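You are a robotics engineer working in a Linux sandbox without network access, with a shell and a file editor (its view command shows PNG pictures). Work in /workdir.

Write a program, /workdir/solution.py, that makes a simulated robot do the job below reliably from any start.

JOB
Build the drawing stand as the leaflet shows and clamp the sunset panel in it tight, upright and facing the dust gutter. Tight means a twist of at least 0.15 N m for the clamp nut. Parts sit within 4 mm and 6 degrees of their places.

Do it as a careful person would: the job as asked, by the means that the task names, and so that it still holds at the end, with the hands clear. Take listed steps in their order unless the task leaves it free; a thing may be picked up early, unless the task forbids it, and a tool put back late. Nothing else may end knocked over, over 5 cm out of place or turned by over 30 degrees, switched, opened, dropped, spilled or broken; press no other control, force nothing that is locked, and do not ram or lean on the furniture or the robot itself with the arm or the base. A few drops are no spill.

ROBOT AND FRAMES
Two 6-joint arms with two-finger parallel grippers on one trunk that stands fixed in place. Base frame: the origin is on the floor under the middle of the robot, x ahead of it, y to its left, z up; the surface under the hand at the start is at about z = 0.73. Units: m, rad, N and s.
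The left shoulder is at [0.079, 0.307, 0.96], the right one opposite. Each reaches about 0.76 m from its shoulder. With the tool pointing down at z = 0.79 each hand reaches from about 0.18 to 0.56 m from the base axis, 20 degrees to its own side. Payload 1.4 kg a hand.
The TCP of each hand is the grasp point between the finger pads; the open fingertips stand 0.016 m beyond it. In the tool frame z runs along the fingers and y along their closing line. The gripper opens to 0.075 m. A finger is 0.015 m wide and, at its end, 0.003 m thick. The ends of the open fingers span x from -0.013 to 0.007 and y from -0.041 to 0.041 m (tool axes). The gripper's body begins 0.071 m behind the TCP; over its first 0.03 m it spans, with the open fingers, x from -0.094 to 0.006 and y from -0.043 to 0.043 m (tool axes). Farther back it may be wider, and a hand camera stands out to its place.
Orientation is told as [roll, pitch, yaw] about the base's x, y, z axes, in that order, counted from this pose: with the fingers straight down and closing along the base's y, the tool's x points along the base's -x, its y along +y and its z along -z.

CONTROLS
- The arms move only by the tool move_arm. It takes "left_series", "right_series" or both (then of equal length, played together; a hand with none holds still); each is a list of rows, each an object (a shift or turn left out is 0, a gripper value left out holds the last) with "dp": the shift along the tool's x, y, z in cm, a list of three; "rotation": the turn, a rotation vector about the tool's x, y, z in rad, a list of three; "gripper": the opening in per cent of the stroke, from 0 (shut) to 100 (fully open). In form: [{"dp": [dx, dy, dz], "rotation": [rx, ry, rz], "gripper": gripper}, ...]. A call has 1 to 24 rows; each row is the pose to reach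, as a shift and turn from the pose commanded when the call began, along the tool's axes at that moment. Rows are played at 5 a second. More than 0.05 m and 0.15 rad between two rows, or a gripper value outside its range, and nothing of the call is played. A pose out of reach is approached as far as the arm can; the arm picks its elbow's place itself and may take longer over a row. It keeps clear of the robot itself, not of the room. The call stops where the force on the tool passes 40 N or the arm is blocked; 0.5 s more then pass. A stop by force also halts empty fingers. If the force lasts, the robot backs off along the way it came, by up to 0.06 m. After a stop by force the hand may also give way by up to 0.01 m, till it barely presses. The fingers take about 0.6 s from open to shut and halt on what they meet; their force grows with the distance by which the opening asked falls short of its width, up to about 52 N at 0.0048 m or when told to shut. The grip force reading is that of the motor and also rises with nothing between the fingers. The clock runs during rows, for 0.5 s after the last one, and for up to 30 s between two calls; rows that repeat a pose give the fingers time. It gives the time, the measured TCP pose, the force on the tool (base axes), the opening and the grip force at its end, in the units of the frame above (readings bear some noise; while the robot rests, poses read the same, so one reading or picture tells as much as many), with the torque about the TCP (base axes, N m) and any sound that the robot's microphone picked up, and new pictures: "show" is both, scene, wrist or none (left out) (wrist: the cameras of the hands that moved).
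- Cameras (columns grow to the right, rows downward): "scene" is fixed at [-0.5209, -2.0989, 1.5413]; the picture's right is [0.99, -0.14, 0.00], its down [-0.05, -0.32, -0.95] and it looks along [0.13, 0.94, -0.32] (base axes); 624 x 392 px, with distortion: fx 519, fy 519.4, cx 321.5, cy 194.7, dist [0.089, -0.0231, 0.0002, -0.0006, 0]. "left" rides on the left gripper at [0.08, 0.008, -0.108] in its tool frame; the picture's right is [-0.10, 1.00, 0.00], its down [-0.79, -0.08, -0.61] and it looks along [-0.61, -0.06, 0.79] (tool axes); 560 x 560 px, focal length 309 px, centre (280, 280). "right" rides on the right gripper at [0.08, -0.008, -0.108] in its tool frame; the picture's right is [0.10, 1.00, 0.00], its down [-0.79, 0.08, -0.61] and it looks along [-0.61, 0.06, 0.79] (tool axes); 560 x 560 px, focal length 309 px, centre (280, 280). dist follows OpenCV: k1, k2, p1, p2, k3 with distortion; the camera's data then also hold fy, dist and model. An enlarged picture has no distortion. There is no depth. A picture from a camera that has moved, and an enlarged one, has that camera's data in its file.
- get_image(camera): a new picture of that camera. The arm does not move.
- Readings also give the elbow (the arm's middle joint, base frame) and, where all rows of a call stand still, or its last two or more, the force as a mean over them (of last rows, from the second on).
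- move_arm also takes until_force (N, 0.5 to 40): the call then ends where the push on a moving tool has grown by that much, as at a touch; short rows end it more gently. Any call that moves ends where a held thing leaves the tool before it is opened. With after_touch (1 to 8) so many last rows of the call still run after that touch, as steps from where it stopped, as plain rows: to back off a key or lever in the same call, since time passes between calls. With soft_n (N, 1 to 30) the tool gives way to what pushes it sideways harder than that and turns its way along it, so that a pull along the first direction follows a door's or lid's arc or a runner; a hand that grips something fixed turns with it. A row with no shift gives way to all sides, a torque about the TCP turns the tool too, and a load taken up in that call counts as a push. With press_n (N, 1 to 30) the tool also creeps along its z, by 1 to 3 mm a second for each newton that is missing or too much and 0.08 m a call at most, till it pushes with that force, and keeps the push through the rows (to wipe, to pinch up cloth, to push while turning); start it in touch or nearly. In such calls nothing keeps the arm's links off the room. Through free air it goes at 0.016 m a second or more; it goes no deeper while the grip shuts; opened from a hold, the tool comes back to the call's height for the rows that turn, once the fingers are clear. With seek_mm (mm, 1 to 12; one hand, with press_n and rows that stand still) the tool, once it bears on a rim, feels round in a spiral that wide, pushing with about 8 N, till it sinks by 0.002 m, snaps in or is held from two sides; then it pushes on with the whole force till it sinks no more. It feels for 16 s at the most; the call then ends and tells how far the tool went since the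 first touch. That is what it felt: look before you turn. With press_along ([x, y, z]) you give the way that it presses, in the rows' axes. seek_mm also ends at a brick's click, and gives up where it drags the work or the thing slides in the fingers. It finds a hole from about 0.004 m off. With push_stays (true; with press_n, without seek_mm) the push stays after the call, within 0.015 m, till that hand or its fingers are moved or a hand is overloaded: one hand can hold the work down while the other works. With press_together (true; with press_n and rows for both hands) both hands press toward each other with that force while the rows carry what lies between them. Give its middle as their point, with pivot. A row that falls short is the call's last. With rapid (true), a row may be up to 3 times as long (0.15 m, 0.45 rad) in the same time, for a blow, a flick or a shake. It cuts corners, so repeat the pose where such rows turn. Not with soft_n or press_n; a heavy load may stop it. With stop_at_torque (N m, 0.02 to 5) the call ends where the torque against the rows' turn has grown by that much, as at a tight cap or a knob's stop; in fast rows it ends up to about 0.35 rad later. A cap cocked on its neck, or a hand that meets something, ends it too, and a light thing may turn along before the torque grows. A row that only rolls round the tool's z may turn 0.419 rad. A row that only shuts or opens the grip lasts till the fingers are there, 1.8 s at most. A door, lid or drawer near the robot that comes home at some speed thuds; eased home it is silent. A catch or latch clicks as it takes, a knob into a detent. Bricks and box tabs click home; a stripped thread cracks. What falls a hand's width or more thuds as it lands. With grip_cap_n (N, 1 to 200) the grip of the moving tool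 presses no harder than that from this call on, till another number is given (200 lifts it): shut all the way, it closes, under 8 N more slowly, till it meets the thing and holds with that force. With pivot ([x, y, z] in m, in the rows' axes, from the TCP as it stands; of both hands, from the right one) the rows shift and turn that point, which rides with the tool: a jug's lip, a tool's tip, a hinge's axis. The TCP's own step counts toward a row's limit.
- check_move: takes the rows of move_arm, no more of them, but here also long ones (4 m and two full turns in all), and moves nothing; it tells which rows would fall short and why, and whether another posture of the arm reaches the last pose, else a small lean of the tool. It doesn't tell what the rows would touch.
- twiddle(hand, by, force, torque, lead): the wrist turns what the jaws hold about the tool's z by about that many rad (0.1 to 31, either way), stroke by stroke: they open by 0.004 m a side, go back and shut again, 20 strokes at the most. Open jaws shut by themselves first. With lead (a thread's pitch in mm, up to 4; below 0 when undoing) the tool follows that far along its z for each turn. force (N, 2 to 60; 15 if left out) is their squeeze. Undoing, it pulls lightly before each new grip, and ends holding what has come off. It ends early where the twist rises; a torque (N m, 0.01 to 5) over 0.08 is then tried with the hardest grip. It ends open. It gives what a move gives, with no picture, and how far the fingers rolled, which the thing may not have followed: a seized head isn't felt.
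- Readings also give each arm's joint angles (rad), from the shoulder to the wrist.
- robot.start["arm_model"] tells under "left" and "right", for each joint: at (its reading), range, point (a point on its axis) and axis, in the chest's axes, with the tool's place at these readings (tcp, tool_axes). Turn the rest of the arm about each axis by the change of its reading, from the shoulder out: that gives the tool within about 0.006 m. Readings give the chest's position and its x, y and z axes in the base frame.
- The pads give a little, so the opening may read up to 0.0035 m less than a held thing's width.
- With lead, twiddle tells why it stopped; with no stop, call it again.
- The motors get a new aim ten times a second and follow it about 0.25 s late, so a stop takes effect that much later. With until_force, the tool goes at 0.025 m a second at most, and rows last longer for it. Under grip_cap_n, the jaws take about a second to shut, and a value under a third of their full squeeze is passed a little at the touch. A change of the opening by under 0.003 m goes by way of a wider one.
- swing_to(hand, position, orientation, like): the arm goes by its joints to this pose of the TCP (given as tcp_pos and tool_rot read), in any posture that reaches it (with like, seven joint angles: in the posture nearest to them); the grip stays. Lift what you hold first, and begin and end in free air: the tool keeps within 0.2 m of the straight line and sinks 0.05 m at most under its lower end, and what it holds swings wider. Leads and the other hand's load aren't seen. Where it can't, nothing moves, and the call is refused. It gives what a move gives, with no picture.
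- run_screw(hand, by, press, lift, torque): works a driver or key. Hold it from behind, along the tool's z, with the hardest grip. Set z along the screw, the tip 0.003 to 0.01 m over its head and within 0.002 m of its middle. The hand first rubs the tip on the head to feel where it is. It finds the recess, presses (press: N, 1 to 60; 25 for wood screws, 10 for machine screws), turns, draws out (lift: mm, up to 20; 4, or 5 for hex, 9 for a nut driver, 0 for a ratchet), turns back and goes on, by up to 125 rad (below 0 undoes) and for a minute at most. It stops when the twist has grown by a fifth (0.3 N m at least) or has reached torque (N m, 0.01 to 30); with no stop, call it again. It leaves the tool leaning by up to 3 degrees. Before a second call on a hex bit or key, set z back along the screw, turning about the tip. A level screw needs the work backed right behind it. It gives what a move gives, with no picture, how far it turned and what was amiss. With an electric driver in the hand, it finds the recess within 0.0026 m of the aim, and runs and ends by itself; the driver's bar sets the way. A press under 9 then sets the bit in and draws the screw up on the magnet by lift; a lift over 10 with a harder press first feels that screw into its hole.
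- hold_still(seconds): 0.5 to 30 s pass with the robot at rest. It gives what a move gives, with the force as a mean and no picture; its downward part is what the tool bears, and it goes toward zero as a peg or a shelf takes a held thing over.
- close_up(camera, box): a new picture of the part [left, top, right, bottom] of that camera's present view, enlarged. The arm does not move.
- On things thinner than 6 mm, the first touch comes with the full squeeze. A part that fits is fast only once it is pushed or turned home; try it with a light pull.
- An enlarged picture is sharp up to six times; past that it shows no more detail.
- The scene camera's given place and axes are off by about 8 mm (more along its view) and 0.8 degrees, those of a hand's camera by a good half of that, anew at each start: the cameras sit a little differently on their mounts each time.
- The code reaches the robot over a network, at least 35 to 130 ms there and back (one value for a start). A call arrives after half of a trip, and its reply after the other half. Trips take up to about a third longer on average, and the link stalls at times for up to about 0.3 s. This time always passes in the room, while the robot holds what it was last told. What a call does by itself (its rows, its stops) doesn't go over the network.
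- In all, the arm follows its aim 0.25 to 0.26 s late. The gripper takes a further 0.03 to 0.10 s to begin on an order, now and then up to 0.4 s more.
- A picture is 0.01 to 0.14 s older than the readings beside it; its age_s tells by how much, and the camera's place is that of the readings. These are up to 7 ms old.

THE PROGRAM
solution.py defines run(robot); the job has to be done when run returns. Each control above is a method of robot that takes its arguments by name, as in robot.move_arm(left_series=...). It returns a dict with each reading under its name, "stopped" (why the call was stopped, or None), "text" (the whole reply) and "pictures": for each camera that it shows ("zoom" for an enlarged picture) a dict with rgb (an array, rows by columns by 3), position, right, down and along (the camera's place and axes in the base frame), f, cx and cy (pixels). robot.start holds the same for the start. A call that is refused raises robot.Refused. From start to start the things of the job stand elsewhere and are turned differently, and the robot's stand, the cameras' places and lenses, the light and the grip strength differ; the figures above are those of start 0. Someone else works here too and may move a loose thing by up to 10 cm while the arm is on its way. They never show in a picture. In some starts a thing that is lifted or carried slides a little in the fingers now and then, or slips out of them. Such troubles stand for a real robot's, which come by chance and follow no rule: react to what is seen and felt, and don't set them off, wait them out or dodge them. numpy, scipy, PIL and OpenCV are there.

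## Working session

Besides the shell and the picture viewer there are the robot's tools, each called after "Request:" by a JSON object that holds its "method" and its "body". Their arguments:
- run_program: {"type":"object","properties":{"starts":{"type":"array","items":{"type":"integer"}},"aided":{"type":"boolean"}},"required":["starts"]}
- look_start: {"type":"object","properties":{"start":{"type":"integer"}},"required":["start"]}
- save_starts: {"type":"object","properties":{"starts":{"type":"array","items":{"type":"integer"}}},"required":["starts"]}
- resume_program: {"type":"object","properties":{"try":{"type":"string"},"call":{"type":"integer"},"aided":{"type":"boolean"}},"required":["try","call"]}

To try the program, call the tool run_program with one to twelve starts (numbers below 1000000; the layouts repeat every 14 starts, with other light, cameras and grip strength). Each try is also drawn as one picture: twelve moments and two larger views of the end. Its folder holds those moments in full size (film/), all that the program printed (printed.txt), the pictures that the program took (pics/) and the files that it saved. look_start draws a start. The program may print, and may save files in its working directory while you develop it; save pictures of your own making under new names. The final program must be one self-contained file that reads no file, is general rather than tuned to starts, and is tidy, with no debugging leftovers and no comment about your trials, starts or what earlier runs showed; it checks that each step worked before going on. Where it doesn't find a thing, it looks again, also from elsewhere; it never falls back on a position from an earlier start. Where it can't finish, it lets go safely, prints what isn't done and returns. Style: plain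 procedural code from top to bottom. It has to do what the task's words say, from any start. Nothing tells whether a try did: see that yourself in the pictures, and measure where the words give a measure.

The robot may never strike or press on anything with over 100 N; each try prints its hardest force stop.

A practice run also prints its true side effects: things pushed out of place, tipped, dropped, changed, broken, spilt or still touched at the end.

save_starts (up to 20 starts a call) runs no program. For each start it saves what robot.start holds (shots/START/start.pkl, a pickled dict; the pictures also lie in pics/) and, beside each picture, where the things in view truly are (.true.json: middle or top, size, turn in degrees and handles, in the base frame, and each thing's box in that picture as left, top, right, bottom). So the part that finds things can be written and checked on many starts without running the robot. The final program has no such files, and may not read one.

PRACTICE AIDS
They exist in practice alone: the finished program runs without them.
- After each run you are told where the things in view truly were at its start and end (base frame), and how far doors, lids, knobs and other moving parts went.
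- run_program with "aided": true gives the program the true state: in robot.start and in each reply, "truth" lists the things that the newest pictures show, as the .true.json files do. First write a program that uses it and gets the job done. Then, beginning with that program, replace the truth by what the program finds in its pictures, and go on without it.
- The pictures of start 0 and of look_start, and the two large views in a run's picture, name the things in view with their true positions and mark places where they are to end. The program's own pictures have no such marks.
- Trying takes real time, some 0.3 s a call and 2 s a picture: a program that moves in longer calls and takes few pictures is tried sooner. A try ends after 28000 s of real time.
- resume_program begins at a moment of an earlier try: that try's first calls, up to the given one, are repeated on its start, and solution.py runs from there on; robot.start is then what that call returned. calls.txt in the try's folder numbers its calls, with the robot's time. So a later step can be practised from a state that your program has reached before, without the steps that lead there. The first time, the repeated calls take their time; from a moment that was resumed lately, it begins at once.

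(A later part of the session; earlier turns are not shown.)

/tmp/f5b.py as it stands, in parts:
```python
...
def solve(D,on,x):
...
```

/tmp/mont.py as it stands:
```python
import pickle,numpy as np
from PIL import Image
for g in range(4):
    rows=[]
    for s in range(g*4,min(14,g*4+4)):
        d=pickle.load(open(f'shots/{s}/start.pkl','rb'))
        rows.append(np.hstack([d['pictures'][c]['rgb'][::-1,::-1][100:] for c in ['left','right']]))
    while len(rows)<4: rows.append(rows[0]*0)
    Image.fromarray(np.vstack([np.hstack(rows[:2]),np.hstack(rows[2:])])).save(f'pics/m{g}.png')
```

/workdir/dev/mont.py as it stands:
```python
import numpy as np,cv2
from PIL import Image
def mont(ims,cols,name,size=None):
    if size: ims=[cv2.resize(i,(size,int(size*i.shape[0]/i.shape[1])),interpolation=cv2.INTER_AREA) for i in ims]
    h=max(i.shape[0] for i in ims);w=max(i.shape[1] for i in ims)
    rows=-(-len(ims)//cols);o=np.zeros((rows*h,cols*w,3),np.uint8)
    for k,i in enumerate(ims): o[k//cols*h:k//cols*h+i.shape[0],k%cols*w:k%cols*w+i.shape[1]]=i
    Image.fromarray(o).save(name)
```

```bash
mkdir -p /workdir/src && cd /workdir/src && cat > p1_frames.py <<'E'
"""Build the drawing stand and clamp the sunset panel in it.

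The hand cameras find the parts by their outlines and follow them by their edges. One Kalman filter holds the
places of all parts and the errors of both arms, so each picture also calibrates the arm that took it.
Poses are 4 x 4 matrices, small motions are twists (shift, then rotation vector), lengths are metres.
"""
import itertools
import math
from types import SimpleNamespace

import cv2
import numpy as np
from scipy.spatial.transform import Rotation

PI = math.pi
MM = 1e-3
TABLE_Z = 0.73
BOARD_Z = 0.739
X, Y, Z = 0, 1, 2
inv = np.linalg.inv
norm = np.linalg.norm


class Failed(Exception):
    """A step did not work out."""


# ---------------------------------------------------------------- frames

def frame(position=(0, 0, 0), rotation=np.eye(3)):
    position = np.asarray(position, float)
    T = np.zeros(np.broadcast_shapes(position.shape[:-1], rotation.shape[:-2]) + (4, 4))
    T[..., :3, :3], T[..., :3, 3], T[..., 3, 3] = rotation, position, 1
    return T


def shift(x=0.0, y=0.0, z=0.0):
    return frame(np.stack(np.broadcast_arrays(x, y, z), -1))


def turn(axis, angle):
    T = np.tile(np.eye(4), np.shape(angle) + (1, 1))
    i, j = (axis + 1) % 3, (axis + 2) % 3
    T[..., i, i] = T[..., j, j] = np.cos(angle)
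    T[..., j, i] = np.sin(angle)
    T[..., i, j] = -T[..., j, i]
    return T


def twist(x):
    x = np.array(x, float)
    return frame(x[..., :3], Rotation.from_rotvec(x[..., 3:]).as_matrix())


def untwist(T):
    return np.concatenate([T[..., :3, 3], Rotation.from_matrix(T[..., :3, :3]).as_rotvec()], -1)


def adjoint(T):
    """The matrix that takes a twist from the frame T to the frame in which T is given."""
    R = T[:3, :3]
    return np.block([[R, np.cross(T[:3, 3], R.T).T], [np.zeros((3, 3)), R]])


def apply(T, points):
    return points @ np.swapaxes(T[..., :3, :3], -1, -2) + T[..., None, :3, 3]


def heading(T):
    return math.atan2(T[1, 0], T[0, 0])


def wrap(angle):
    return (angle + PI) % (2 * PI) - PI


def between(A, B, count):
    """Poses on the straight way from A (left out) to B."""
    return A @ twist(np.arange(1, count + 1)[:, None] / count * untwist(inv(A) @ B))


# ---------------------------------------------------------------- arms

DOWN = turn(Y, PI)
JOINT_AXES = (Z, Y, Y, Y, Z, X)
LINKS = (shift(), shift(0.02), shift(z=0.264), shift(0.245, 0, 0.06), shift(0.074), shift())
FLANGE = shift(0.1663, 0, -0.044) @ turn(Y, PI / 2)
JOINT_LOW = np.array([-2.0, -1.536, -1.536, -1.536, -1.536, -2.059])
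JOINT_HIGH = np.array([2.0, 2.059, 1.483, 1.536, 1.536, 2.059])
LINK_MASSES = ((1, 1.4, (0, 0, 0.13)), (2, 1.0, (0.12, 0, 0.05)), (3, 0.47, (0.06, 0, 0)),
               (4, 0.4, (0.02, 0, 0)), (5, 0.6, (0.08, 0, -0.02)))
JOINT_GIVE = np.array([0, 0.7, 0.7, 8, 11, 0]) * 1e-3


def chain(root, angles):
    """Frames of the six links and, last, of the tool."""
    frames = [root]
    for j in range(6):
        frames.append(frames[-1] @ LINKS[j] @ turn(JOINT_AXES[j], angles[..., j]))
    return frames[1:] + [frames[-1] @ FLANGE]


def solve_chain(root, T):
    """Joint angles for tool poses, and how much farther the arm could stretch."""
    T = inv(root) @ T @ inv(FLANGE)
    x, y, z = T[..., 0, 3], T[..., 1, 3], T[..., 2, 3]
    swing = np.arctan2(y, x)
    M = turn(Z, -swing) @ T
    pitch = np.arctan2(-M[..., 2, 0], M[..., 0, 0])
    out, up = np.hypot(x, y) - 0.02 - 0.074 * np.cos(pitch), z + 0.074 * np.sin(pitch)
    span, upper, fore = np.hypot(out, up), 0.264, math.hypot(0.245, 0.06)
    bend = np.arccos(np.clip((span ** 2 - upper ** 2 - fore ** 2) / (2 * upper * fore), -1, 1))
    shoulder = np.arctan2(out, up) - np.arctan2(fore * np.sin(bend), upper + fore * np.cos(bend))
    elbow = bend - math.atan2(0.245, 0.06)
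    angles = [swing, shoulder, elbow, pitch - shoulder - elbow, np.arcsin(np.clip(M[..., 1, 0], -1, 1)),
              np.arctan2(-M[..., 1, 2], M[..., 1, 1])]
    return np.stack(angles, -1), upper + fore - span


def sag(angles):
    """How far the arm's weight bends each joint beyond its reading."""
    frames, torque = chain(np.eye(4), angles), np.zeros(angles.shape)
    for link, mass, middle in LINK_MASSES:
        at = frames[link][..., :3, :3] @ middle + frames[link][..., :3, 3]
        for j in range(link + 1):
            arm, axis = at - frames[j][..., :3, 3], frames[j][..., :3, JOINT_AXES[j]]
            torque[..., j] += 9.81 * mass * (axis[..., 1] * arm[..., 0] - axis[..., 0] * arm[..., 1])
    return torque * JOINT_GIVE


def true_chain(hand, joints=None):
    """Where the links truly are at these joint readings."""
    joints = hand.joints if joints is None else joints
    return chain(hand.root, joints + hand.zero + hand.play + sag(joints))


def tool_pose(hand):
    return true_chain(hand)[6]


def camera_pose(hand):
    return tool_pose(hand) @ hand.mount


def joints_for(hand, T):
    """Joint readings at which the tool truly is at T, and the room left to the nearest limit."""
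    angles, slack = solve_chain(hand.root, T)
    joints = angles - hand.zero - hand.play
    joints = joints - sag(joints)
    room = np.minimum(joints - JOINT_LOW, JOINT_HIGH - joints).min(-1)
    return joints, np.minimum(room, 10 * slack)


E
cat > p2_models.py <<'E'
# ---------------------------------------------------------------- shapes of the things (mm)
# An edge sample is a point, its edge's direction, and for the outline of a round thing the signed radius.

def line(a, b, count):
    a, b = np.array(a, float), np.array(b, float)
    t = np.arange(1, count + 1)[:, None] / (count + 1)
    return np.c_[a + t * (b - a), np.tile((b - a) / norm(b - a), (count, 1)), np.zeros(count)]


def rectangle(x0, x1, y0, y1, z, nx, ny):
    return np.vstack([line((x0, y, z), (x1, y, z), nx) for y in (y0, y1)]
                     + [line((x, y0, z), (x, y1, z), ny) for x in (x0, x1)])


def cuboid(box, nx, ny, nz):
    return np.vstack([rectangle(*box[:4], z, nx, ny) for z in box[4:]]
                     + [line((x, y, box[4]), (x, y, box[5]), nz) for x in box[:2] for y in box[2:4]])


def circle(x, y, z, radius, count):
    a = np.arange(count) * 2 * PI / count
    return np.c_[x + radius * np.cos(a), y + radius * np.sin(a), z + 0 * a, -np.sin(a), np.cos(a), 0 * a, 0 * a]


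def rod(x, y, z0, z1, radius, count):
    return np.vstack([line((x, y, z0), (x, y, z1), count) + [0, 0, 0, 0, 0, 0, r] for r in (-radius, radius)])


def carve(box, pockets):
    """Boxes that fill a box but for its pockets (x0, x1, y0, y1, floor)."""
    xs = sorted({*box[0:2], *(v for p in pockets for v in p[0:2])})
    ys = sorted({*box[2:4], *(v for p in pockets for v in p[2:4])})
    boxes = []
    for y0, y1 in zip(ys, ys[1:]):
        for x0, x1 in zip(xs, xs[1:]):
            top = min([box[5]] + [p[4] for p in pockets if p[0] <= x0 < p[1] and p[2] <= y0 < p[3]])
            if boxes and boxes[-1][1:] == [x0, y0, y1, box[4], top]:
                boxes[-1][1] = x1
            elif top > box[4]:
                boxes.append([x0, x1, y0, y1, box[4], top])
    return boxes


def shape(edges, boxes):
    boxes = np.array(boxes, float).reshape(-1, 3, 2) * MM
    return SimpleNamespace(edges=np.vstack(edges) * [MM, MM, MM, 1, 1, 1, MM], boxes=boxes,
                           bounds=np.c_[boxes[:, :, 0].min(0), boxes[:, :, 1].max(0)])


def base_shape():
    body, recess = [-120, 120, -65, 65, 0, 30], [-101, 101, -53, -17, 25.5]
    mortises = [[x - 9.5, x + 9.5, 34.5, 45.5, 8] for x in (-70, 70)]
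    edges = [cuboid(body, 30, 18, 5), rectangle(*recess[:4], 30, 24, 6), rectangle(*recess, 12, 3)]
    edges += [rectangle(*m[:4], 30, 7, 5) for m in mortises] + [rod(x, 5, 30, 40, 3, 4) for x in (-80, 80)]
    return shape(edges, carve(body, mortises + [recess]) + [[x - 2, x + 2, 3, 7, 30, 44] for x in (-80, 80)])


def post_shape():
    body = [-13, 13, -9, 9, -75, 75]
    edges = [cuboid(body, 7, 5, 24)]
    for s in (-1, 1):
        edges += [line((x, y, 75 * s), (x, y, 93.5 * s), 5) for x in (-9, 9) for y in (-5, 5)]
        edges.append(rectangle(-7.5, 7.5, -3.5, 3.5, 95 * s, 5, 2))
    return shape(edges, [body, [-9, 9, -5, 5, -93.5, 93.5], [-7.5, 7.5, -3.5, 3.5, -95, 95]])


def ledge_shape():
    body, groove = [-100, 100, -18, 18, 0, 24], [-92.2, 92.2, 6.45, 13.55, 8.5]
    edges = [cuboid(body, 28, 8, 5), rectangle(*groove[:4], 24, 26, 2)]
    return shape(edges + [circle(x, -7, 24, 3.6, 12) for x in (-80, 80)], carve(body, [groove]))


def gutter_shape():
    body = [-100, 100, -17, 17, 0, 20]
    return shape([cuboid(body, 36, 8, 4)], [body])


def rail_shape():
    body, mortises = [-95, 95, -11, 11, 0, 22], [[x - 9.5, x + 9.5, -5.5, 5.5, 0] for x in (-70, 70)]
    edges = [cuboid(body, 30, 6, 6), rod(0, 0, 22, 45, 3, 8)] + [rectangle(*m[:4], 22, 6, 4) for m in mortises]
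    return shape(edges, carve(body, mortises) + [[-2, 2, -2, 2, 22, 47]])


def panel_shape():
    body = [-90, 90, -3, 3, 0, 163]
    return shape([cuboid(body, 30, 0, 30)], [body])


def clamp_shape():
    plate = [-25, 25, -26.5, 26.5, 12, 22]
    edges = [rectangle(*plate[:4], 22, 14, 14), rectangle(*plate[:4], 0, 14, 0), circle(0, 7.6, 22, 3.7, 14)]
    edges += [line((x, y, 0), (x, y, 22), 6) for x in plate[:2] for y in plate[2:4]]
    edges += [line((x, -10, 12), (x, 18, 12), 8) for x in plate[:2]]
    return shape(edges, [plate, [-25, 25, -26.5, -23.5, 0, 12], [-25, 25, 21.5, 26.5, 0, 12]])


def nut_shape():
    edges = [circle(0, 0, 14, 12.9, 24), circle(0, 0, 14, 4.3, 12), circle(0, 0, 4, 13.7, 24), rod(0, 0, 4, 14, 13.7, 4)]
    corners = 12.8 * np.exp(1j * np.radians([15, 30, 45, 60, 75]))
    return shape(edges, [[-c.real, c.real, -c.imag, c.imag, 4, 14] for c in corners] + [[-4, 4, -4, 4, 0, 4]])


def block_shape():
    body = [-70, 70, -35, 35, 0, 28]
    return shape([cuboid(body, 24, 12, 6)], carve(body, [[-70, 70, -3.5, 3.5, 8]]))


def board_shape():
    """Only the near half of the drawing board is used; its frame lies in the middle of its front edge."""
    edges = [line((-370, 0, z), (370, 0, z), 80) for z in (0, 9)] + [line((x, 0, 9), (x, 260, 9), 30) for x in (-370, 370)]
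    return shape(edges, [[-370, 370, 0, 490, 0, 9]])


FINGER_Z = np.array([16, 11, 5, -3, -11, -22, -35, -47, -60])
FINGER_BACK = np.interp(-FINGER_Z, [-16, -5, 37, 52], [-5, -15.5, -54, -94])
FINGER_THICK = np.interp(-FINGER_Z, [-16, -7, 0, 11, 47], [3, 4.4, 5.5, 7.5, 22])


def finger_edges(width):
    """The outline of both fingers as their camera sees it, in the tool's frame."""
    half, edges = width / 2 / MM, []
    for s in (-1, 1):
        edges += [line((5.3, s * (half + 4.4), 6.8), (5.5, s * (half + 7.45), -11.2), 8),
                  line((5.5, s * (half + 7.45), -11.2), (5.9, s * (half + 22.2), -47.2), 16),
                  line((6.7, s * (half + 0.5), 13.55), (6.7, s * (half + 2.5), 13.55), 4),
                  line((-15.45, s * half, 4.8), (-53.85, s * (half + 2.6), -37.2), 20)]
    return np.vstack(edges) * [MM, MM, MM, 1, 1, 1, MM]


def gripper_boxes(width):
    half, boxes = width / 2 / MM, [[-94, 6, -60, 60, -88, -60]]
    for k, s in itertools.product(range(1, len(FINGER_Z)), (-1, 1)):
        boxes.append([FINGER_BACK[k], 7, *sorted((s * half, s * (half + FINGER_THICK[k]))), FINGER_Z[k], FINGER_Z[k - 1]])
    return np.array(boxes).reshape(-1, 3, 2) * MM


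SHAPES = {"base": base_shape(), "post 1": post_shape(), "post 2": post_shape(), "ledge": ledge_shape(),
          "gutter": gutter_shape(), "rail": rail_shape(), "panel": panel_shape(), "clamp": clamp_shape(),
          "nut": nut_shape(), "block": block_shape(), "board": board_shape()}


E
cat > p3_filter.py <<'E'
# ---------------------------------------------------------------- what is known, and how surely
# A hand has 24 states: the place of its root, its joints' zeros, their play, and its camera's mount.
# A thing has 6: its pose, in the frame of what carries it (a hand, another thing, or None for the room).

ROOT_DOUBT = [0.015, 0.006, 0.002, 0.005, 0.007, 0.002]
ZERO_DOUBT = [0.012, 0.012, 0.012, 0.055, 0.035, 0.04]
PLAY_DOUBT = np.array([0.0012, 0.0012, 0.0015, 0.003, 0.003, 0.003])
MOUNT_DOUBT = [0.005, 0.005, 0.005, 0.006, 0.006, 0.006]
ROOT_LEAN = -0.019


def read_pose(reading, name):
    return frame(reading[name + "_tcp_pos"], Rotation.from_euler("xyz", reading[name + "_tool_rot"]).as_matrix()) @ DOWN


def picture_pose(picture):
    axes = np.c_[picture["right"], picture["down"], picture["along"]]
    return frame(picture["position"], Rotation.from_matrix(axes).as_matrix())


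def new_world(robot):
    start, hands, things = robot.start, [], {}
    for name, side in (("left", 1), ("right", -1)):
        shoulder, tool = shift(0.06, 0.3 * side, 0.96), read_pose(start, name)
        mount = inv(tool) @ picture_pose(start["pictures"][name])
        hands.append(SimpleNamespace(
            name=name, side=side, at=24 * len(hands), shoulder=shoulder, root=shoulder @ turn(Y, ROOT_LEAN),
            zero=np.zeros(6), play=np.zeros(6), given_mount=mount, mount=mount, aim=tool,
            joints=solve_chain(shoulder, tool)[0], width=start[name + "_grip_width"]))
    for name, form in SHAPES.items():
        things[name] = SimpleNamespace(name=name, kind=name.split()[0], shape=form, at=48 + 6 * len(things),
                                       pose=None, carrier=None)
    doubt = np.r_[np.tile(np.r_[ROOT_DOUBT, ZERO_DOUBT, PLAY_DOUBT, MOUNT_DOUBT], 2), np.ones(6 * len(things))]
    return SimpleNamespace(robot=robot, reading=start, hands=hands, things=things, cov=np.diag(doubt ** 2),
                           random=np.random.default_rng(0))


def known(w):
    return [thing for thing in w.things.values() if thing.pose is not None]


def other_hand(w, hand):
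    return w.hands[hand is w.hands[0]]


def is_hand(carrier):
    return hasattr(carrier, "joints")


def place_of(item):
    """The pose in the room of a thing, of a hand's tool, or of the room itself (None)."""
    if item is None:
        return np.eye(4)
    return tool_pose(item) if is_hand(item) else place_of(item.carrier) @ item.pose


def sensitivity(w, item):
    """How the states move a thing or a tool, as twists in the room's frame."""
    if item is None:
        return np.zeros((6, len(w.cov)))
    if is_hand(item):
        J = sensitivity(w, None)
        axes = np.array([adjoint(F)[:, 3 + axis] for F, axis in zip(true_chain(item), JOINT_AXES)]).T
        J[:, item.at:item.at + 18] = np.c_[adjoint(item.root), axes, axes]
    else:
        J = sensitivity(w, item.carrier)
        J[:, item.at:item.at + 6] = adjoint(place_of(item))
    return J


def as_seen(w, hand, item):
    """The pose of a thing or tool in a hand's camera, and how the states move it there, in its own axes."""
    T, camera = place_of(item), camera_pose(hand)
    J = sensitivity(w, item) - sensitivity(w, hand)
    J[:, hand.at + 18:hand.at + 24] -= adjoint(camera)
    return inv(camera) @ T, adjoint(inv(T)) @ J


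def learn(w, G, change, information):
    """Kalman step: a measurement with this information has changed the estimate of G times the states."""
    gain = w.cov @ G.T
    spread = G @ gain
    step = gain @ np.linalg.solve(spread, change)
    w.cov = w.cov - gain @ np.linalg.solve(np.eye(len(G)) + information @ spread, information) @ gain.T
    w.cov = (w.cov + w.cov.T) / 2
    for hand in w.hands:
        root, zero, play, mount = step[hand.at:hand.at + 24].reshape(4, 6)
        hand.root, hand.mount = hand.root @ twist(root), hand.mount @ twist(mount)
        hand.zero, hand.play = hand.zero + zero, hand.play + play
    for thing in known(w):
        thing.pose = thing.pose @ twist(step[thing.at:thing.at + 6])


def add_doubt(w, thing, doubt, about=None):
    """The thing may have moved by about this much, in the frame `about` (else the room's axes at its middle)."""
    T = place_of(thing)
    if about is None:
        about = frame(apply(T, thing.shape.bounds.mean(1)[None])[0])
    A = adjoint(inv(T) @ about) * doubt
    w.cov[thing.at:thing.at + 6, thing.at:thing.at + 6] += A @ A.T


def assume(w, thing, carrier, T, doubt, about=None):
    """Start afresh with a thing: it is at T in the room and moves with the carrier."""
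    thing.carrier, thing.pose = carrier, inv(place_of(carrier)) @ T
    w.cov[thing.at:thing.at + 6] = w.cov[:, thing.at:thing.at + 6] = 0
    add_doubt(w, thing, doubt, about)


def note_joints(w, hand, tool):
    """Take in the pose that a tool reads; a joint that has moved settles anew within its play."""
    joints = solve_chain(hand.shoulder, tool)[0]
    moved = abs(joints - hand.joints)
    keep = np.exp(-moved.sum() / 1.5 - 0.1 * np.minimum(moved / 0.01, 1))
    play = slice(hand.at + 12, hand.at + 18)
    w.cov[play] *= keep[:, None]
    w.cov[:, play] *= keep
    w.cov[play, play] += np.diag((1 - keep ** 2) * PLAY_DOUBT ** 2)
    hand.joints, hand.play = joints, hand.play * keep


E
cat > p4_edges.py <<'E'
# ---------------------------------------------------------------- following things by their edges

DIRECTIONS = 12
EDGE_NOISE = 0.35
INDEPENDENT_EDGES = 20


def new_view(hand, picture):
    """Gradients of a picture and, for each edge direction, the distance to the nearest such edge."""
    image = cv2.GaussianBlur(np.sqrt(picture["rgb"].astype(np.float32) + 8) * 22, (0, 0), 0.7)
    gx, gy = cv2.Scharr(image, -1, 1, 0) / 32, cv2.Scharr(image, -1, 0, 1) / 32
    edge = cv2.Canny((gx * 16).astype(np.int16), (gy * 16).astype(np.int16), 40, 70, L2gradient=True) > 0
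    sector = np.arctan2(2 * (gx * gy).sum(2), (gx * gx - gy * gy).sum(2)) * DIRECTIONS / (2 * PI)
    distance = []
    for k in range(DIRECTIONS):
        alike = edge & (abs((sector - k + DIRECTIONS / 2) % DIRECTIONS - DIRECTIONS / 2) < 1.2)
        distance.append(cv2.distanceTransform((~alike).astype(np.uint8), cv2.DIST_L2, 3))
    return SimpleNamespace(hand=hand, picture=picture, f=picture["f"], size=len(image), gx=gx, gy=gy,
                           centre=np.array([picture["cx"], picture["cy"]]) - 0.5, distance=np.minimum(distance, 99))


def project(view, points):
    return view.f * points[..., :2] / np.maximum(points[..., 2:], 0.01) + view.centre


def pixel_of(view, uv):
    """Rows and columns for picture points, kept inside the picture."""
    uv = np.clip(uv + 0.5, 0, view.size - 1).astype(int)
    return uv[..., 1], uv[..., 0]


def hidden_by(points, T, boxes, margin):
    """Which points (camera frame) lie behind the boxes of a thing at T (camera frame)."""
    eye = inv(T)[:3, 3]
    rays = (points @ T[:3, :3])[:, None] + 1e-12
    t0, t1 = (boxes[:, :, 0] - margin - eye) / rays, (boxes[:, :, 1] + margin - eye) / rays
    enter, leave = np.minimum(t0, t1).max(2), np.maximum(t0, t1).min(2)
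    reach = 1 - 3 * max(margin, 0) / norm(points, axis=1)[:, None]
    return ((enter < leave) & (enter < reach) & (leave > 0)).any(1)


def sight_blockers(w, hand, item):
    """Everything but the item that may hide it from the hand's camera, as poses with boxes."""
    to_camera = inv(camera_pose(hand))
    blockers = [(to_camera @ place_of(t), t.shape.boxes) for t in known(w) if t is not item and t.kind != "board"]
    blockers += [(to_camera @ tool_pose(h), gripper_boxes(h.width)) for h in w.hands]
    return blockers + [(to_camera, PLATFORM)]


def in_sight(view, points, blockers):
    uv = project(view, points)
    seen = (points[:, 2] > 0.03) & (uv > 4).all(1) & (uv < view.size - 5).all(1)
    for T, boxes in blockers:
        seen[seen] = ~hidden_by(points[seen], T, boxes, 0.0007)
    return seen


def visible_edges(view, form, T, blockers):
    """Points and directions (the thing's frame) of the edge samples that the camera sees with the thing at T."""
    points, along, radius = form.edges[:, :3], form.edges[:, 3:6], form.edges[:, 6:]
    rays = points - inv(T)[:3, 3]
    across = np.cross(rays / norm(rays, axis=1)[:, None], along)
    points = points + radius * across / (norm(across, axis=1)[:, None] + 1e-9)
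    seen = in_sight(view, apply(T, points), blockers) & (norm(across, axis=1) > 0.25)
    seen[seen] = ~hidden_by(apply(T, points[seen]), T, form.boxes, -0.0001)
    return points[seen], along[seen]


def edge_normals(view, T, points, along):
    uv = project(view, apply(T, points))
    step = project(view, apply(T, points + 1e-4 * along)) - uv
    return uv, step[..., ::-1] * [-1, 1] / (norm(step, axis=-1)[..., None] + 1e-12)


def find_edges(view, uv, normals, radius):
    """How far along each normal the likeliest edge lies, and how clear it is (0 to 1)."""
    steps, tangents = np.arange(-radius - 1, radius + 1.1, 0.5), normals[:, ::-1] * [1, -1]
    across = along = 0
    for side in (-1.2, 0, 1.2):
        at = ((uv + side * tangents)[:, None] + steps[:, None] * normals[:, None]).astype(np.float32)
        gx, gy = (cv2.remap(g, at, None, cv2.INTER_CUBIC) / 3 for g in (view.gx, view.gy))
        across = across + gx * normals[:, None, :1] + gy * normals[:, None, 1:]
        along = along + gx * tangents[:, None, :1] + gy * tangents[:, None, 1:]
    across, along = norm(across, axis=2), norm(along, axis=2)[:, 1:-1]
    before, peak, after, steps = across[:, :-2], across[:, 1:-1], across[:, 2:], steps[1:-1]
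    merit = (peak >= before) * (peak > after) * (peak > 2.5) * (peak > 2 * along) * np.sqrt(peak)
    merit = merit * np.exp(-0.5 * (steps / (0.6 * radius)) ** 2)
    best = np.arange(len(uv)), merit.argmax(1)
    before, peak, after = before[best], peak[best], after[best]
    fine = np.clip(0.25 * (before - after) / (before - 2 * peak + after - 1e-9), -0.5, 0.5)
    return steps[best[1]] + fine, (merit[best] > 0) * peak / (peak + 6)


def edge_jacobian(view, T, points, normals):
    seen = apply(T, points)
    depth = seen[:, 2:]
    pull = view.f / depth * np.c_[normals, -(normals * seen[:, :2]).sum(1)[:, None] / depth] @ T[:3, :3]
    return np.c_[pull, np.cross(points, pull)]


def refine_pose(view, form, expected, spread, change, blockers):
    """Pull a shape onto the nearest edges, starting at `expected` changed by a twist."""
    prior = inv(spread)
    for k, radius in enumerate((4, 3, 2, 2)):
        T = expected @ twist(change)
        if k % 2 == 0:
            points, along = visible_edges(view, form, T, blockers)
        if len(points) < 15:
            return None
        uv, normals = edge_normals(view, T, points, along)
        offset, clarity = find_edges(view, uv, normals, radius)
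        found = uv + offset[:, None] * normals
        for _ in range(3):
            miss = ((found - project(view, apply(T, points))) * normals).sum(1)
            weight = clarity / (1 + (miss / (0.3 * radius)) ** 2) ** 2
            weight = weight * min(0.5, 2 * INDEPENDENT_EDGES / len(points)) / EDGE_NOISE ** 2
            J = edge_jacobian(view, T, points, normals)
            information = J.T @ (J * weight[:, None])
            T = T @ twist(np.linalg.solve(information + prior, J.T @ (weight * miss) - prior @ change))
            change = untwist(inv(expected) @ T)
    match = (np.sqrt(clarity) * np.exp(-0.5 * (miss / 0.7) ** 2)).mean()
    surprise = change @ prior @ change
    return SimpleNamespace(change=change, information=information, count=len(points), surprise=surprise,
                           share=((abs(miss) < 0.9) & (clarity > 0)).mean(), merit=match - 0.004 * surprise)


def likely_changes(w, view, points, along, expected, spread):
    """A few twists, within the spread, that bring edge samples near to edges: a swarm that narrows step by step."""
    pick = w.random.permutation(len(points))[:90]
    points, along = points[pick], along[pick]
    root = np.linalg.cholesky(spread)
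    effect = edge_jacobian(view, expected, points, edge_normals(view, expected, points, along)[1]) @ root
    _, pixels, axes = np.linalg.svd(effect / math.sqrt(len(points)), full_matrices=False)
    root, blur = root @ axes.T, pixels[0] / 2
    swarm = w.random.normal(size=(int(np.clip(120 * pixels[1], 200, 2500)), 6)) * 1.3
    while blur > 0.5:
        uv, normals = edge_normals(view, expected @ twist(swarm @ root.T), points, along)
        sector = np.rint(np.arctan2(normals[..., 1], normals[..., 0]) * DIRECTIONS / PI).astype(int) % DIRECTIONS
        distance = view.distance[(sector, *pixel_of(view, uv))]
        merit = (1 / (1 + (distance / max(blur, 1.2)) ** 2)).mean(1) - 0.003 * (swarm ** 2).sum(1)
        ranked, leaders = swarm[np.argsort(-merit)], []
        while len(ranked) and len(leaders) < 16:
            leaders.append(ranked[0])
            ranked = ranked[norm((ranked - ranked[0]) * pixels, axis=1) > max(0.7 * blur, 1.5)]
        blur *= 0.62
        if blur <= 0.5:
            return list(np.array(leaders[:3]) @ root.T)
        parents = np.array(leaders)[(len(leaders) * w.random.random(min(len(swarm), 900)) ** 2).astype(int)]
        swarm = np.r_[leaders, parents + w.random.normal(size=parents.shape) * np.minimum(0.6, blur / pixels)]
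    return []


def fit_shape(w, view, form, expected, spread, blockers):
    """The best fit of a shape that is expected at a pose in the camera with this covariance, or None."""
    points, along = visible_edges(view, form, expected, blockers)
    if len(points) < 15:
        return None
    starts = [np.zeros(6)] + likely_changes(w, view, points, along, expected, spread)
    fits = [refine_pose(view, form, expected, spread, change, blockers) for change in starts]
    return max((fit for fit in fits if fit), key=lambda fit: fit.merit, default=None)


def fit_thing(w, view, thing):
    expected, G = as_seen(w, view.hand, thing)
    fit = fit_shape(w, view, thing.shape, expected, G @ w.cov @ G.T, sight_blockers(w, view.hand, thing))
    if fit:
        fit.G = G
    return fit


def follow_fingers(w, view):
    """Learn from the fingers' outline how the camera sits on the hand."""
    expected, G = as_seen(w, view.hand, view.hand)
    form = SimpleNamespace(edges=finger_edges(view.hand.width), boxes=np.zeros((0, 3, 2)))
    fit = fit_shape(w, view, form, expected, G @ w.cov @ G.T, [])
    if fit and fit.share > 0.6:
        learn(w, G, fit.change, fit.information)
    return fit


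PLATFORM = np.array([[[-0.2, 0.185], [-0.42, 0.42], [0.83, 0.89]]])
E
cd ../dev && cat > common.py <<'E'
import glob,pickle,sys,time,json,copy
import numpy as np
np.set_printoptions(precision=2,suppress=True,linewidth=170)
for f in sorted(glob.glob('/workdir/src/p[0-9]*.py')): exec(compile(open(f).read(),f,'exec'))
from mont import mont
def true_pose(t):
    n=t['name'];c=np.array(t['centre']);yaw=np.radians(t['yaw'])
    if n=='stand post': return frame(c)@turn(Z,yaw)@turn(X,PI/2)
    T=frame(c)@turn(Z,yaw)@shift(z=-t['size'][2]/2)
    if n=='drawing board': T=T@shift(y=-.245);T[2,3]=.73
    return T
NAMES={'stand base':'base','head rail':'rail','grooved ledge':'ledge','dust gutter':'gutter','sunset panel':'panel','panel clamp':'clamp','clamp nut':'nut','slotted block':'block','drawing board':'board'}
def truth_poses(truth):
    out={};k=1
    for t in truth:
        if t['name']=='stand post': out['post %d'%k]=true_pose(t);k+=1
        elif t['name'] in NAMES: out[NAMES[t['name']]]=true_pose(t)
    P=out['panel'].copy()
    P[2,3]=.739;out.setdefault('block',P@shift(y=-.002));P=P.copy();P[2,3]=.73;out.setdefault('board',P@shift(-.2,.023-.245))
    return out
def survey(s):
    return pickle.load(open(glob.glob('/workdir/runs/01[01]_start%d/log.pkl'%s)[0],'rb'))
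def overlay(w,view,z=2,things=None,box=None):
    im=cv2.resize(view.picture['rgb'],None,fx=z,fy=z,interpolation=cv2.INTER_CUBIC)
    for t in things or known(w):
        T=as_seen(w,view.hand,t)[0];P,A=visible_edges(view,t.shape,T,sight_blockers(w,view.hand,t))
        for a in project(view,apply(T,P)): cv2.circle(im,tuple((((a+.5)*z-.5)*16).astype(int)),14,(0,0,255),-1,cv2.LINE_AA,4)
    if box is not None: im=im[max(0,box[1]*z):box[3]*z,max(0,box[0]*z):box[2]*z]
    return im
E
cat > t_track.py <<'E'
from common import *
def go(s,verbose=True):
    start,log=survey(s);w=new_world(SimpleNamespace(start=start));tp=truth_poses(start['truth'])
    for n,T in tp.items():
        d=[.003,.003,.003,.07,.07,.02]
        if n in('board','block'): d=[.003,.003,.0003,.001,.001,.02]
        assume(w,w.things[n],None,T,d)
    ims=[]
    for h,r,p in log:
        hand=w.hands[h=='right']
        for k in w.hands: note_joints(w,k,read_pose(r,k.name) if k is not hand else picture_pose(p)@inv(hand.given_mount))
        t0=time.time();v=new_view(hand,p);f=follow_fingers(w,v);txt='%s f%.2f/%.0f'%(h[0],f.share,f.surprise)
        for t in known(w):
            f=fit_thing(w,v,t)
            if f and f.count>30:
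                ok=f.share>.55 and f.surprise<40
                txt+=' %s%s %.2f/%.0f'%('' if ok else '!',t.name[:3],f.share,f.surprise)
                if ok: learn(w,f.G,f.change,f.information)
        if verbose: print(txt,'%.1fs'%(time.time()-t0))
        ims.append(overlay(w,v))
    for h in w.hands: print(h.name,untwist(inv(h.shoulder)@h.root)*1e3,h.zero*1e3,untwist(inv(h.given_mount)@h.mount)*1e3)
    for n,T in tp.items(): print(n,(place_of(w.things[n])[:3,3]-T[:3,3])*1e3,untwist(inv(T)@place_of(w.things[n]))[3:]*1e3)
    return w,ims
if __name__=='__main__':
    w,ims=go(int(sys.argv[1]));mont([ims[i] for i in(1,2,6,8)],2,'../tmp/a.png',900)
E
python t_track.py 2
```

```text
l f0.95/1 bas 0.84/1 pos 0.90/1 pos 0.84/1 led 0.84/2 gut 0.91/2 rai 0.82/3 pan 0.81/5 cla 0.83/11 nut 0.72/2 blo 0.90/3 boa 0.93/1 1.4s
l f0.94/0 bas 0.85/9 pos 0.88/0 pos 0.86/0 led 0.84/1 gut 0.89/2 rai 0.87/1 pan 0.87/0 cla 0.67/11 nut 0.68/2 blo 0.98/0 boa 0.95/0 0.5s
l f0.96/0 bas 0.95/6 pos 0.88/2 pos 0.83/5 led 0.96/2 rai 0.68/2 pan 0.96/4 nut 0.80/0 boa 0.78/11 0.5s
l f0.88/0 bas 0.84/4 pos 0.76/1 pos 0.68/0 led 0.91/4 rai 0.68/4 pan 0.59/2 !cla 0.26/2 nut 0.71/2 blo 0.91/1 boa 0.85/1 0.5s
l f0.95/0 bas 0.80/2 led 0.86/2 gut 0.85/6 0.3s
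l f0.94/0 bas 0.82/1 led 0.82/0 gut 0.62/1 pan 0.91/0 !cla 0.45/11 blo 0.87/0 boa 0.81/5 0.3s
r f0.94/4 bas 0.82/7 pos 0.87/13 pos 0.88/3 led 0.73/2 gut 0.77/2 rai 0.85/2 pan 0.63/1 !nut 0.46/8 blo 0.69/1 boa 0.93/1 0.6s
r f0.92/1 bas 0.87/5 pos 0.85/1 pos 0.87/1 led 0.84/4 pan 0.76/1 nut 0.71/3 blo 0.59/2 boa 1.00/2 0.4s
r f0.95/0 bas 0.82/3 pos 0.72/1 pos 0.91/2 gut 0.64/0 cla 0.60/4 !nut 0.45/3 blo 0.79/2 !boa 0.31/0 0.4s
r f0.92/0 bas 0.82/2 pos 0.83/4 pos 0.86/4 led 0.83/0 !gut 0.49/1 rai 0.62/5 pan 0.65/11 !cla 0.52/0 nut 0.66/0 blo 0.84/0 boa 0.76/0 0.4s
r f0.95/0 pos 0.82/4 pos 0.82/1 led 0.83/0 rai 0.68/0 pan 0.61/1 blo 0.90/0 boa 0.96/2 0.4s
r f0.92/0 bas 0.82/2 pos 0.75/1 pos 0.77/1 led 0.79/1 rai 0.74/0 pan 0.58/0 nut 0.71/2 boa 0.94/1 0.3s
left [ -8.47  -0.89   2.5   -1.87 -17.05  -0.27] [ -9.08  13.34 -11.3  -30.28  37.94  -7.8 ] [-1.69  0.37  4.4   1.42 -1.73 -1.79]
right [ 23.46  -0.38   2.94   5.81 -13.79  -0.24] [-10.06  15.42   5.78  88.7   16.41   6.57] [ 5.71  2.16  6.26 -2.37 -2.94 -3.4 ]
base [-0.45  0.29  0.26] [ 2.9  -0.26 -5.1 ]
post 1 [ 0.27 -0.36  0.47] [ -2.32   2.04 -40.42]
post 2 [ 0.32 -0.42  0.34] [  0.04   1.94 -40.77]
rail [ 0.7   2.08 -0.79] [ 82.23  70.45 -10.74]
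ledge [ 0.59  0.78 -1.02] [21.47  3.23  9.76]
gutter [ 1.02  2.35 -0.53] [100.64   2.16   3.86]
panel [-2.34  0.17  3.43] [-38.17   1.34  -1.37]
clamp [ 1.39  7.44 -5.3 ] [-160.39 -147.3    35.68]
nut [-0.08 -0.61 -0.06] [ 50.97 -59.4   -3.05]
board [-0.22 -0.25  0.31] [-0.62 -0.74  0.92]
block [ 0.79  0.05 -0.28] [1.6  0.08 2.28]
```

View /workdir/tmp/a.png

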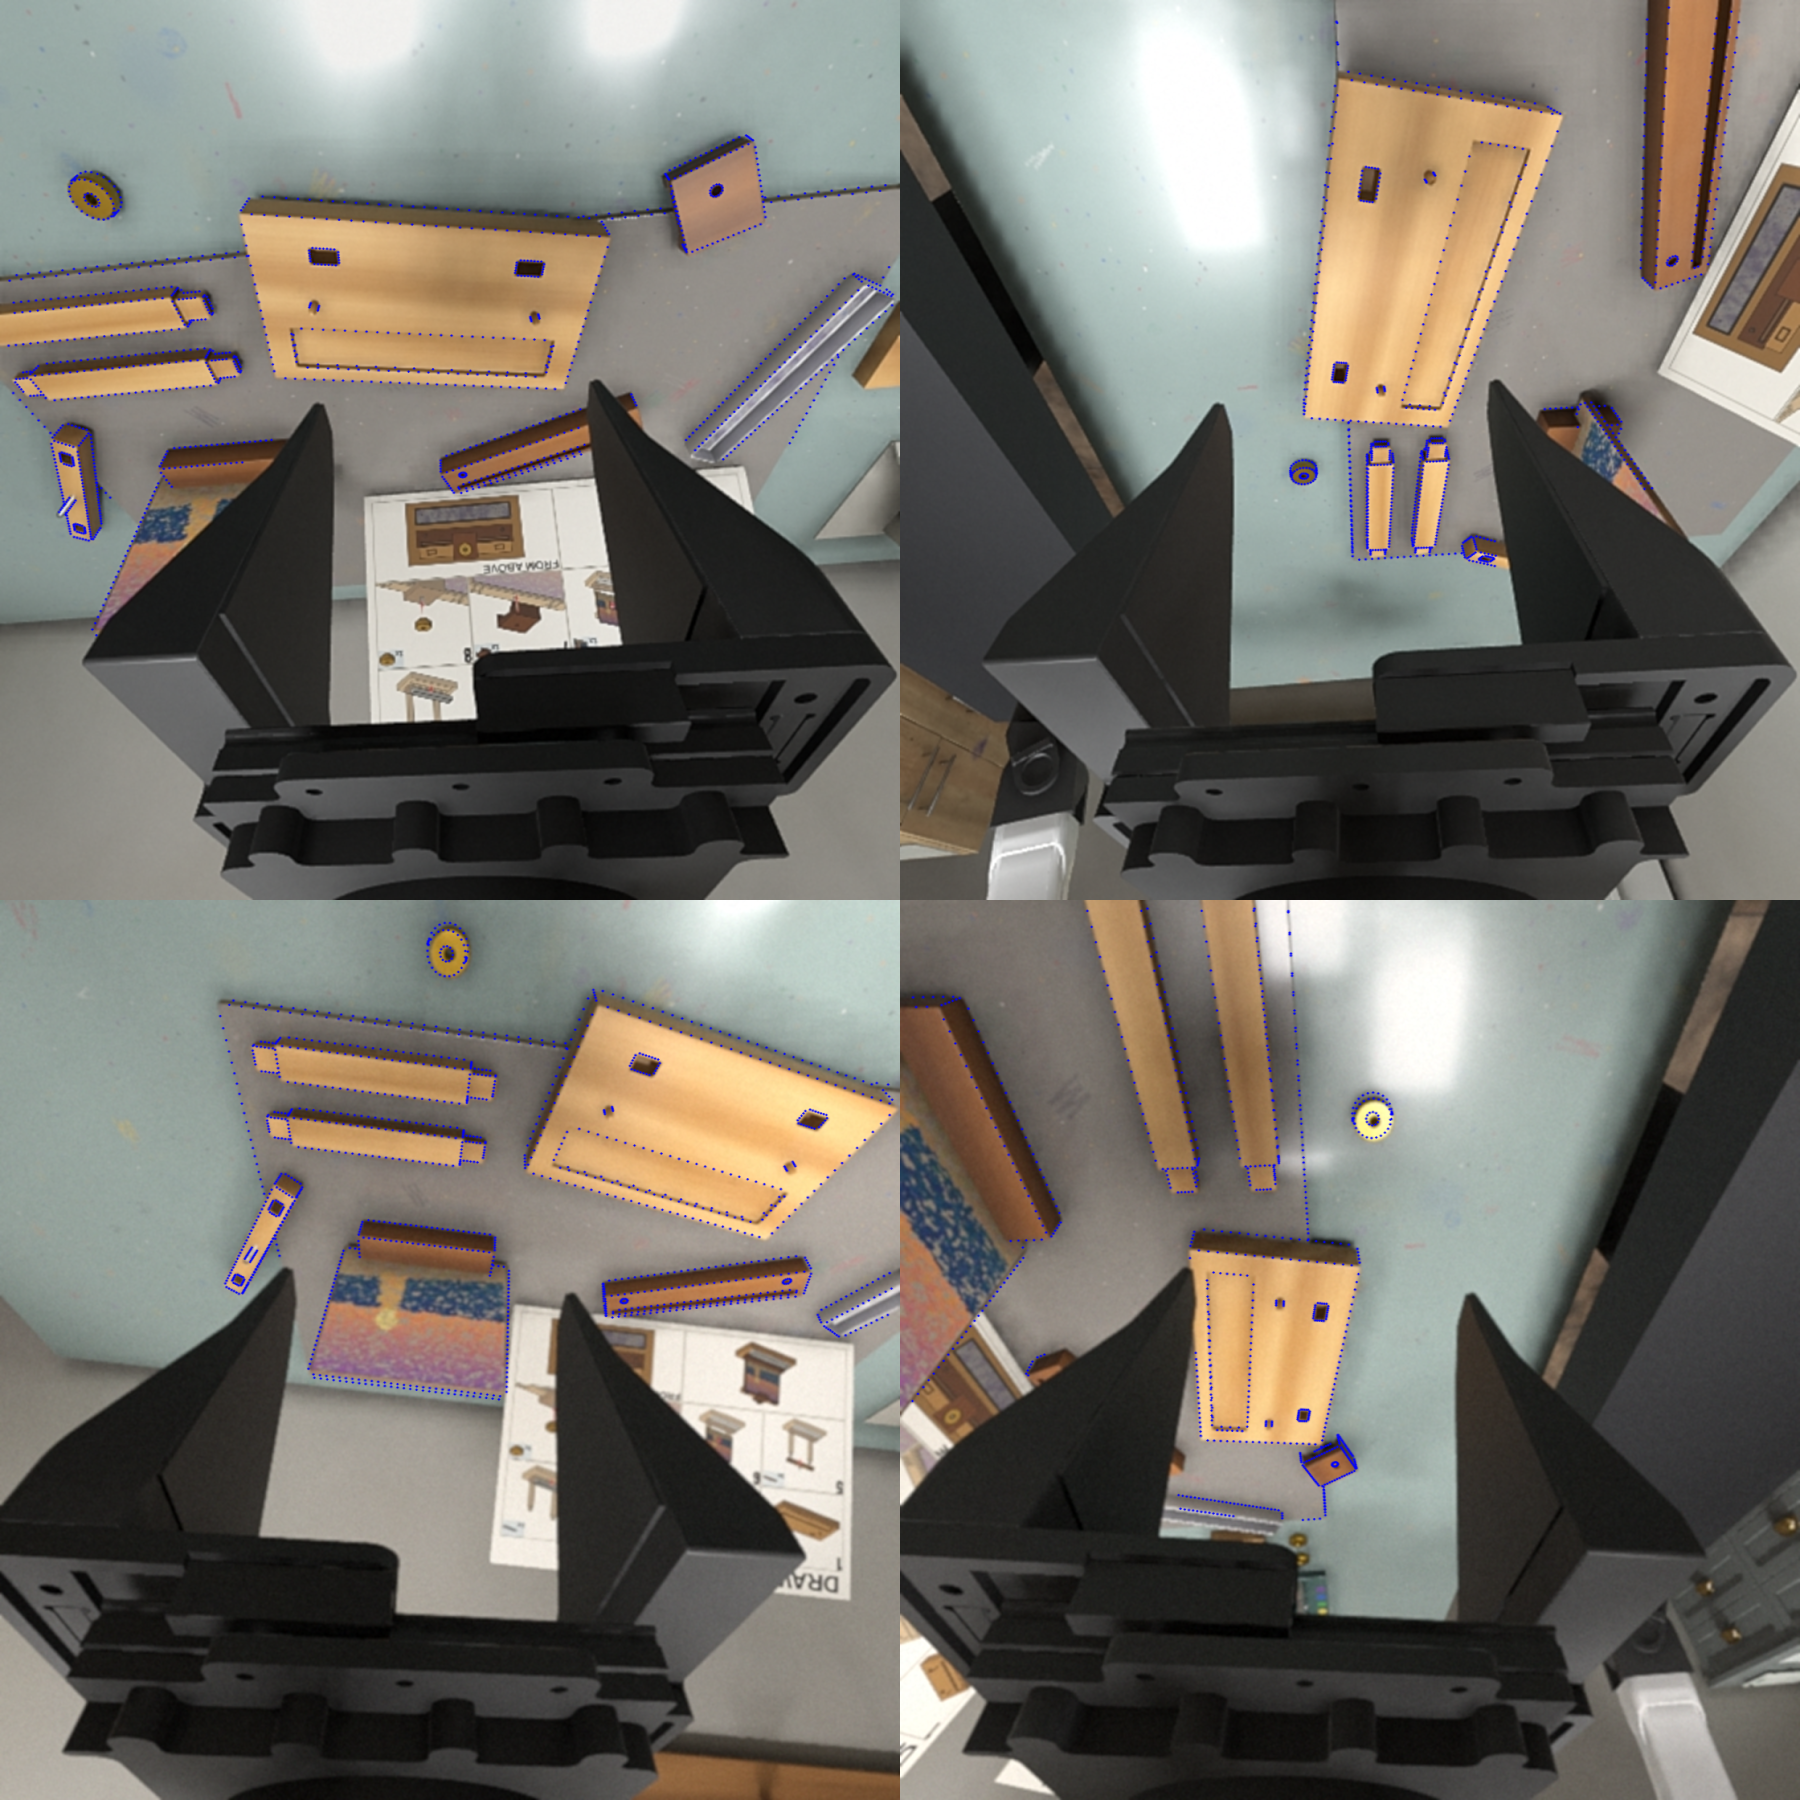

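```bash
cd /workdir/dev && cat > t_gamma.py <<'E'
import common
from common import *
import t_track,io,contextlib
src=open('/workdir/src/p4_edges.py').read()
g=sys.argv[1]
src=src.replace('np.sqrt(picture["rgb"].astype(np.float32) + 8) * 22',{'a':'np.sqrt(picture["rgb"].astype(np.float32) + 8) * 22','b':'picture["rgb"].astype(np.float32)','c':'(picture["rgb"].astype(np.float32)/128)**2.2*75'}[g])
exec(src,common.__dict__);t_track.new_view=common.new_view
import re
for s in (0,3,5,7,9,11):
    b=io.StringIO()
    with contextlib.redirect_stdout(b): w,ims=t_track.go(s)
    t=b.getvalue();tp=truth_poses(survey(s)[0]['truth'])
    print(g,s,{k:(round(float(np.mean([float(x) for x in re.findall(k+r' ([\d.]+)/',t)])),2),round(float(np.mean([float(x) for x in re.findall(k+r' [\d.]+/(\d+)',t)])),1)) for k in('bas','pos','rai','nut','gut')},np.array([place_of(w.things[n])[2,i] for n,i in(('post 1',0),('post 2',0),('rail',1),('gutter',1))])*1e3,np.array([place_of(w.things[n])[2,3] for n in('post 1','rail')])*1e3)
E
export OMP_NUM_THREADS=1; (python t_gamma.py a; python t_gamma.py c) > ../tmp/o1 & python t_gamma.py b; wait; cat ../tmp/o1
```

```text
b 0 {'bas': (0.87, 3.6), 'pos': (0.82, 1.9), 'rai': (0.91, 1.2), 'nut': (0.7, 1.3), 'gut': (0.74, 2.4)} [-27.84 -33.93  30.06  86.17] [747.58 738.7 ]
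b 3 {'bas': (0.85, 4.5), 'pos': (0.83, 1.1), 'rai': (0.94, 1.2), 'nut': (0.76, 1.6), 'gut': (0.82, 4.0)} [-17.76 -22.92  16.84  13.04] [748.12 738.48]
b 5 {'bas': (0.89, 3.5), 'pos': (0.8, 2.2), 'rai': (0.88, 2.5), 'nut': (0.68, 0.8), 'gut': (0.72, 1.8)} [-21.18 -23.86  17.45  88.48] [749.12 731.68]
b 7 {'bas': (0.86, 3.9), 'pos': (0.82, 1.6), 'rai': (0.93, 0.8), 'nut': (0.73, 1.0), 'gut': (0.66, 2.6)} [-26.88 -23.41  22.67  94.28] [747.89 739.08]
b 9 {'bas': (0.88, 3.7), 'pos': (0.82, 2.0), 'rai': (0.87, 2.5), 'nut': (0.73, 0.6), 'gut': (0.8, 0.9)} [-29.49 -31.54  79.15 -92.48] [748.49 736.85]
b 11 {'bas': (0.9, 4.1), 'pos': (0.84, 1.8), 'rai': (0.93, 1.8), 'nut': (0.8, 2.3), 'gut': (0.72, 3.4)} [-12.85 -18.45  13.15 -91.63] [748.35 739.  ]
a 0 {'bas': (0.87, 3.6), 'pos': (0.83, 1.9), 'rai': (0.92, 1.6), 'nut': (0.71, 1.8), 'gut': (0.77, 1.8)} [-35.16 -44.81  40.98  79.95] [747.52 738.74]
a 3 {'bas': (0.87, 4.5), 'pos': (0.84, 1.1), 'rai': (0.94, 0.7), 'nut': (0.75, 1.3), 'gut': (0.85, 3.6)} [-20.12 -27.58  23.37  13.97] [748.27 738.73]
a 5 {'bas': (0.87, 3.4), 'pos': (0.8, 2.4), 'rai': (0.86, 3.2), 'nut': (0.65, 0.7), 'gut': (0.7, 1.9)} [-26.42 -37.35  28.05  88.15] [749.12 731.75]
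a 7 {'bas': (0.84, 3.4), 'pos': (0.82, 1.6), 'rai': (0.92, 1.8), 'nut': (0.71, 1.3), 'gut': (0.67, 2.2)} [ -34.77  -33.84   32.32 -196.65] [747.65 738.92]
a 9 {'bas': (0.87, 3.9), 'pos': (0.83, 1.6), 'rai': (0.86, 2.5), 'nut': (0.7, 0.7), 'gut': (0.8, 1.1)} [-37.03 -42.37  77.53 -92.92] [748.93 737.15]
a 11 {'bas': (0.9, 4.2), 'pos': (0.84, 2.1), 'rai': (0.93, 2.5), 'nut': (0.81, 2.3), 'gut': (0.71, 3.3)} [-13.99 -23.43  16.03 -91.35] [748.53 739.13]
c 0 {'bas': (0.86, 3.1), 'pos': (0.82, 1.2), 'rai': (0.91, 1.3), 'nut': (0.73, 1.2), 'gut': (0.75, 1.5)} [-11.09  -8.66  10.31  82.33] [747.51 738.62]
c 3 {'bas': (0.81, 4.2), 'pos': (0.8, 1.7), 'rai': (0.91, 3.4), 'nut': (0.82, 1.7), 'gut': (0.83, 3.0)} [ -7.95 -10.    13.18 -33.31] [748.14 738.56]
c 5 {'bas': (0.87, 3.4), 'pos': (0.77, 1.8), 'rai': (0.88, 1.2), 'nut': (0.69, 1.0), 'gut': (0.71, 2.8)} [-9.53  2.53 -0.84 74.64] [748.58 731.2 ]
c 7 {'bas': (0.83, 3.5), 'pos': (0.8, 1.4), 'rai': (0.9, 1.5), 'nut': (0.78, 1.5), 'gut': (0.69, 2.0)} [ -11.61   -2.72    8.41 -193.69] [747.66 738.86]
c 9 {'bas': (0.87, 4.1), 'pos': (0.8, 1.8), 'rai': (0.87, 2.5), 'nut': (0.69, 0.3), 'gut': (0.81, 1.0)} [ -7.53  -4.71  82.56 -90.27] [748.35 736.89]
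c 11 {'bas': (0.9, 4.4), 'pos': (0.82, 1.9), 'rai': (0.92, 1.3), 'nut': (0.8, 1.7), 'gut': (0.73, 3.4)} [ -9.    -4.74   5.45 -91.7 ] [747.83 738.68]
```

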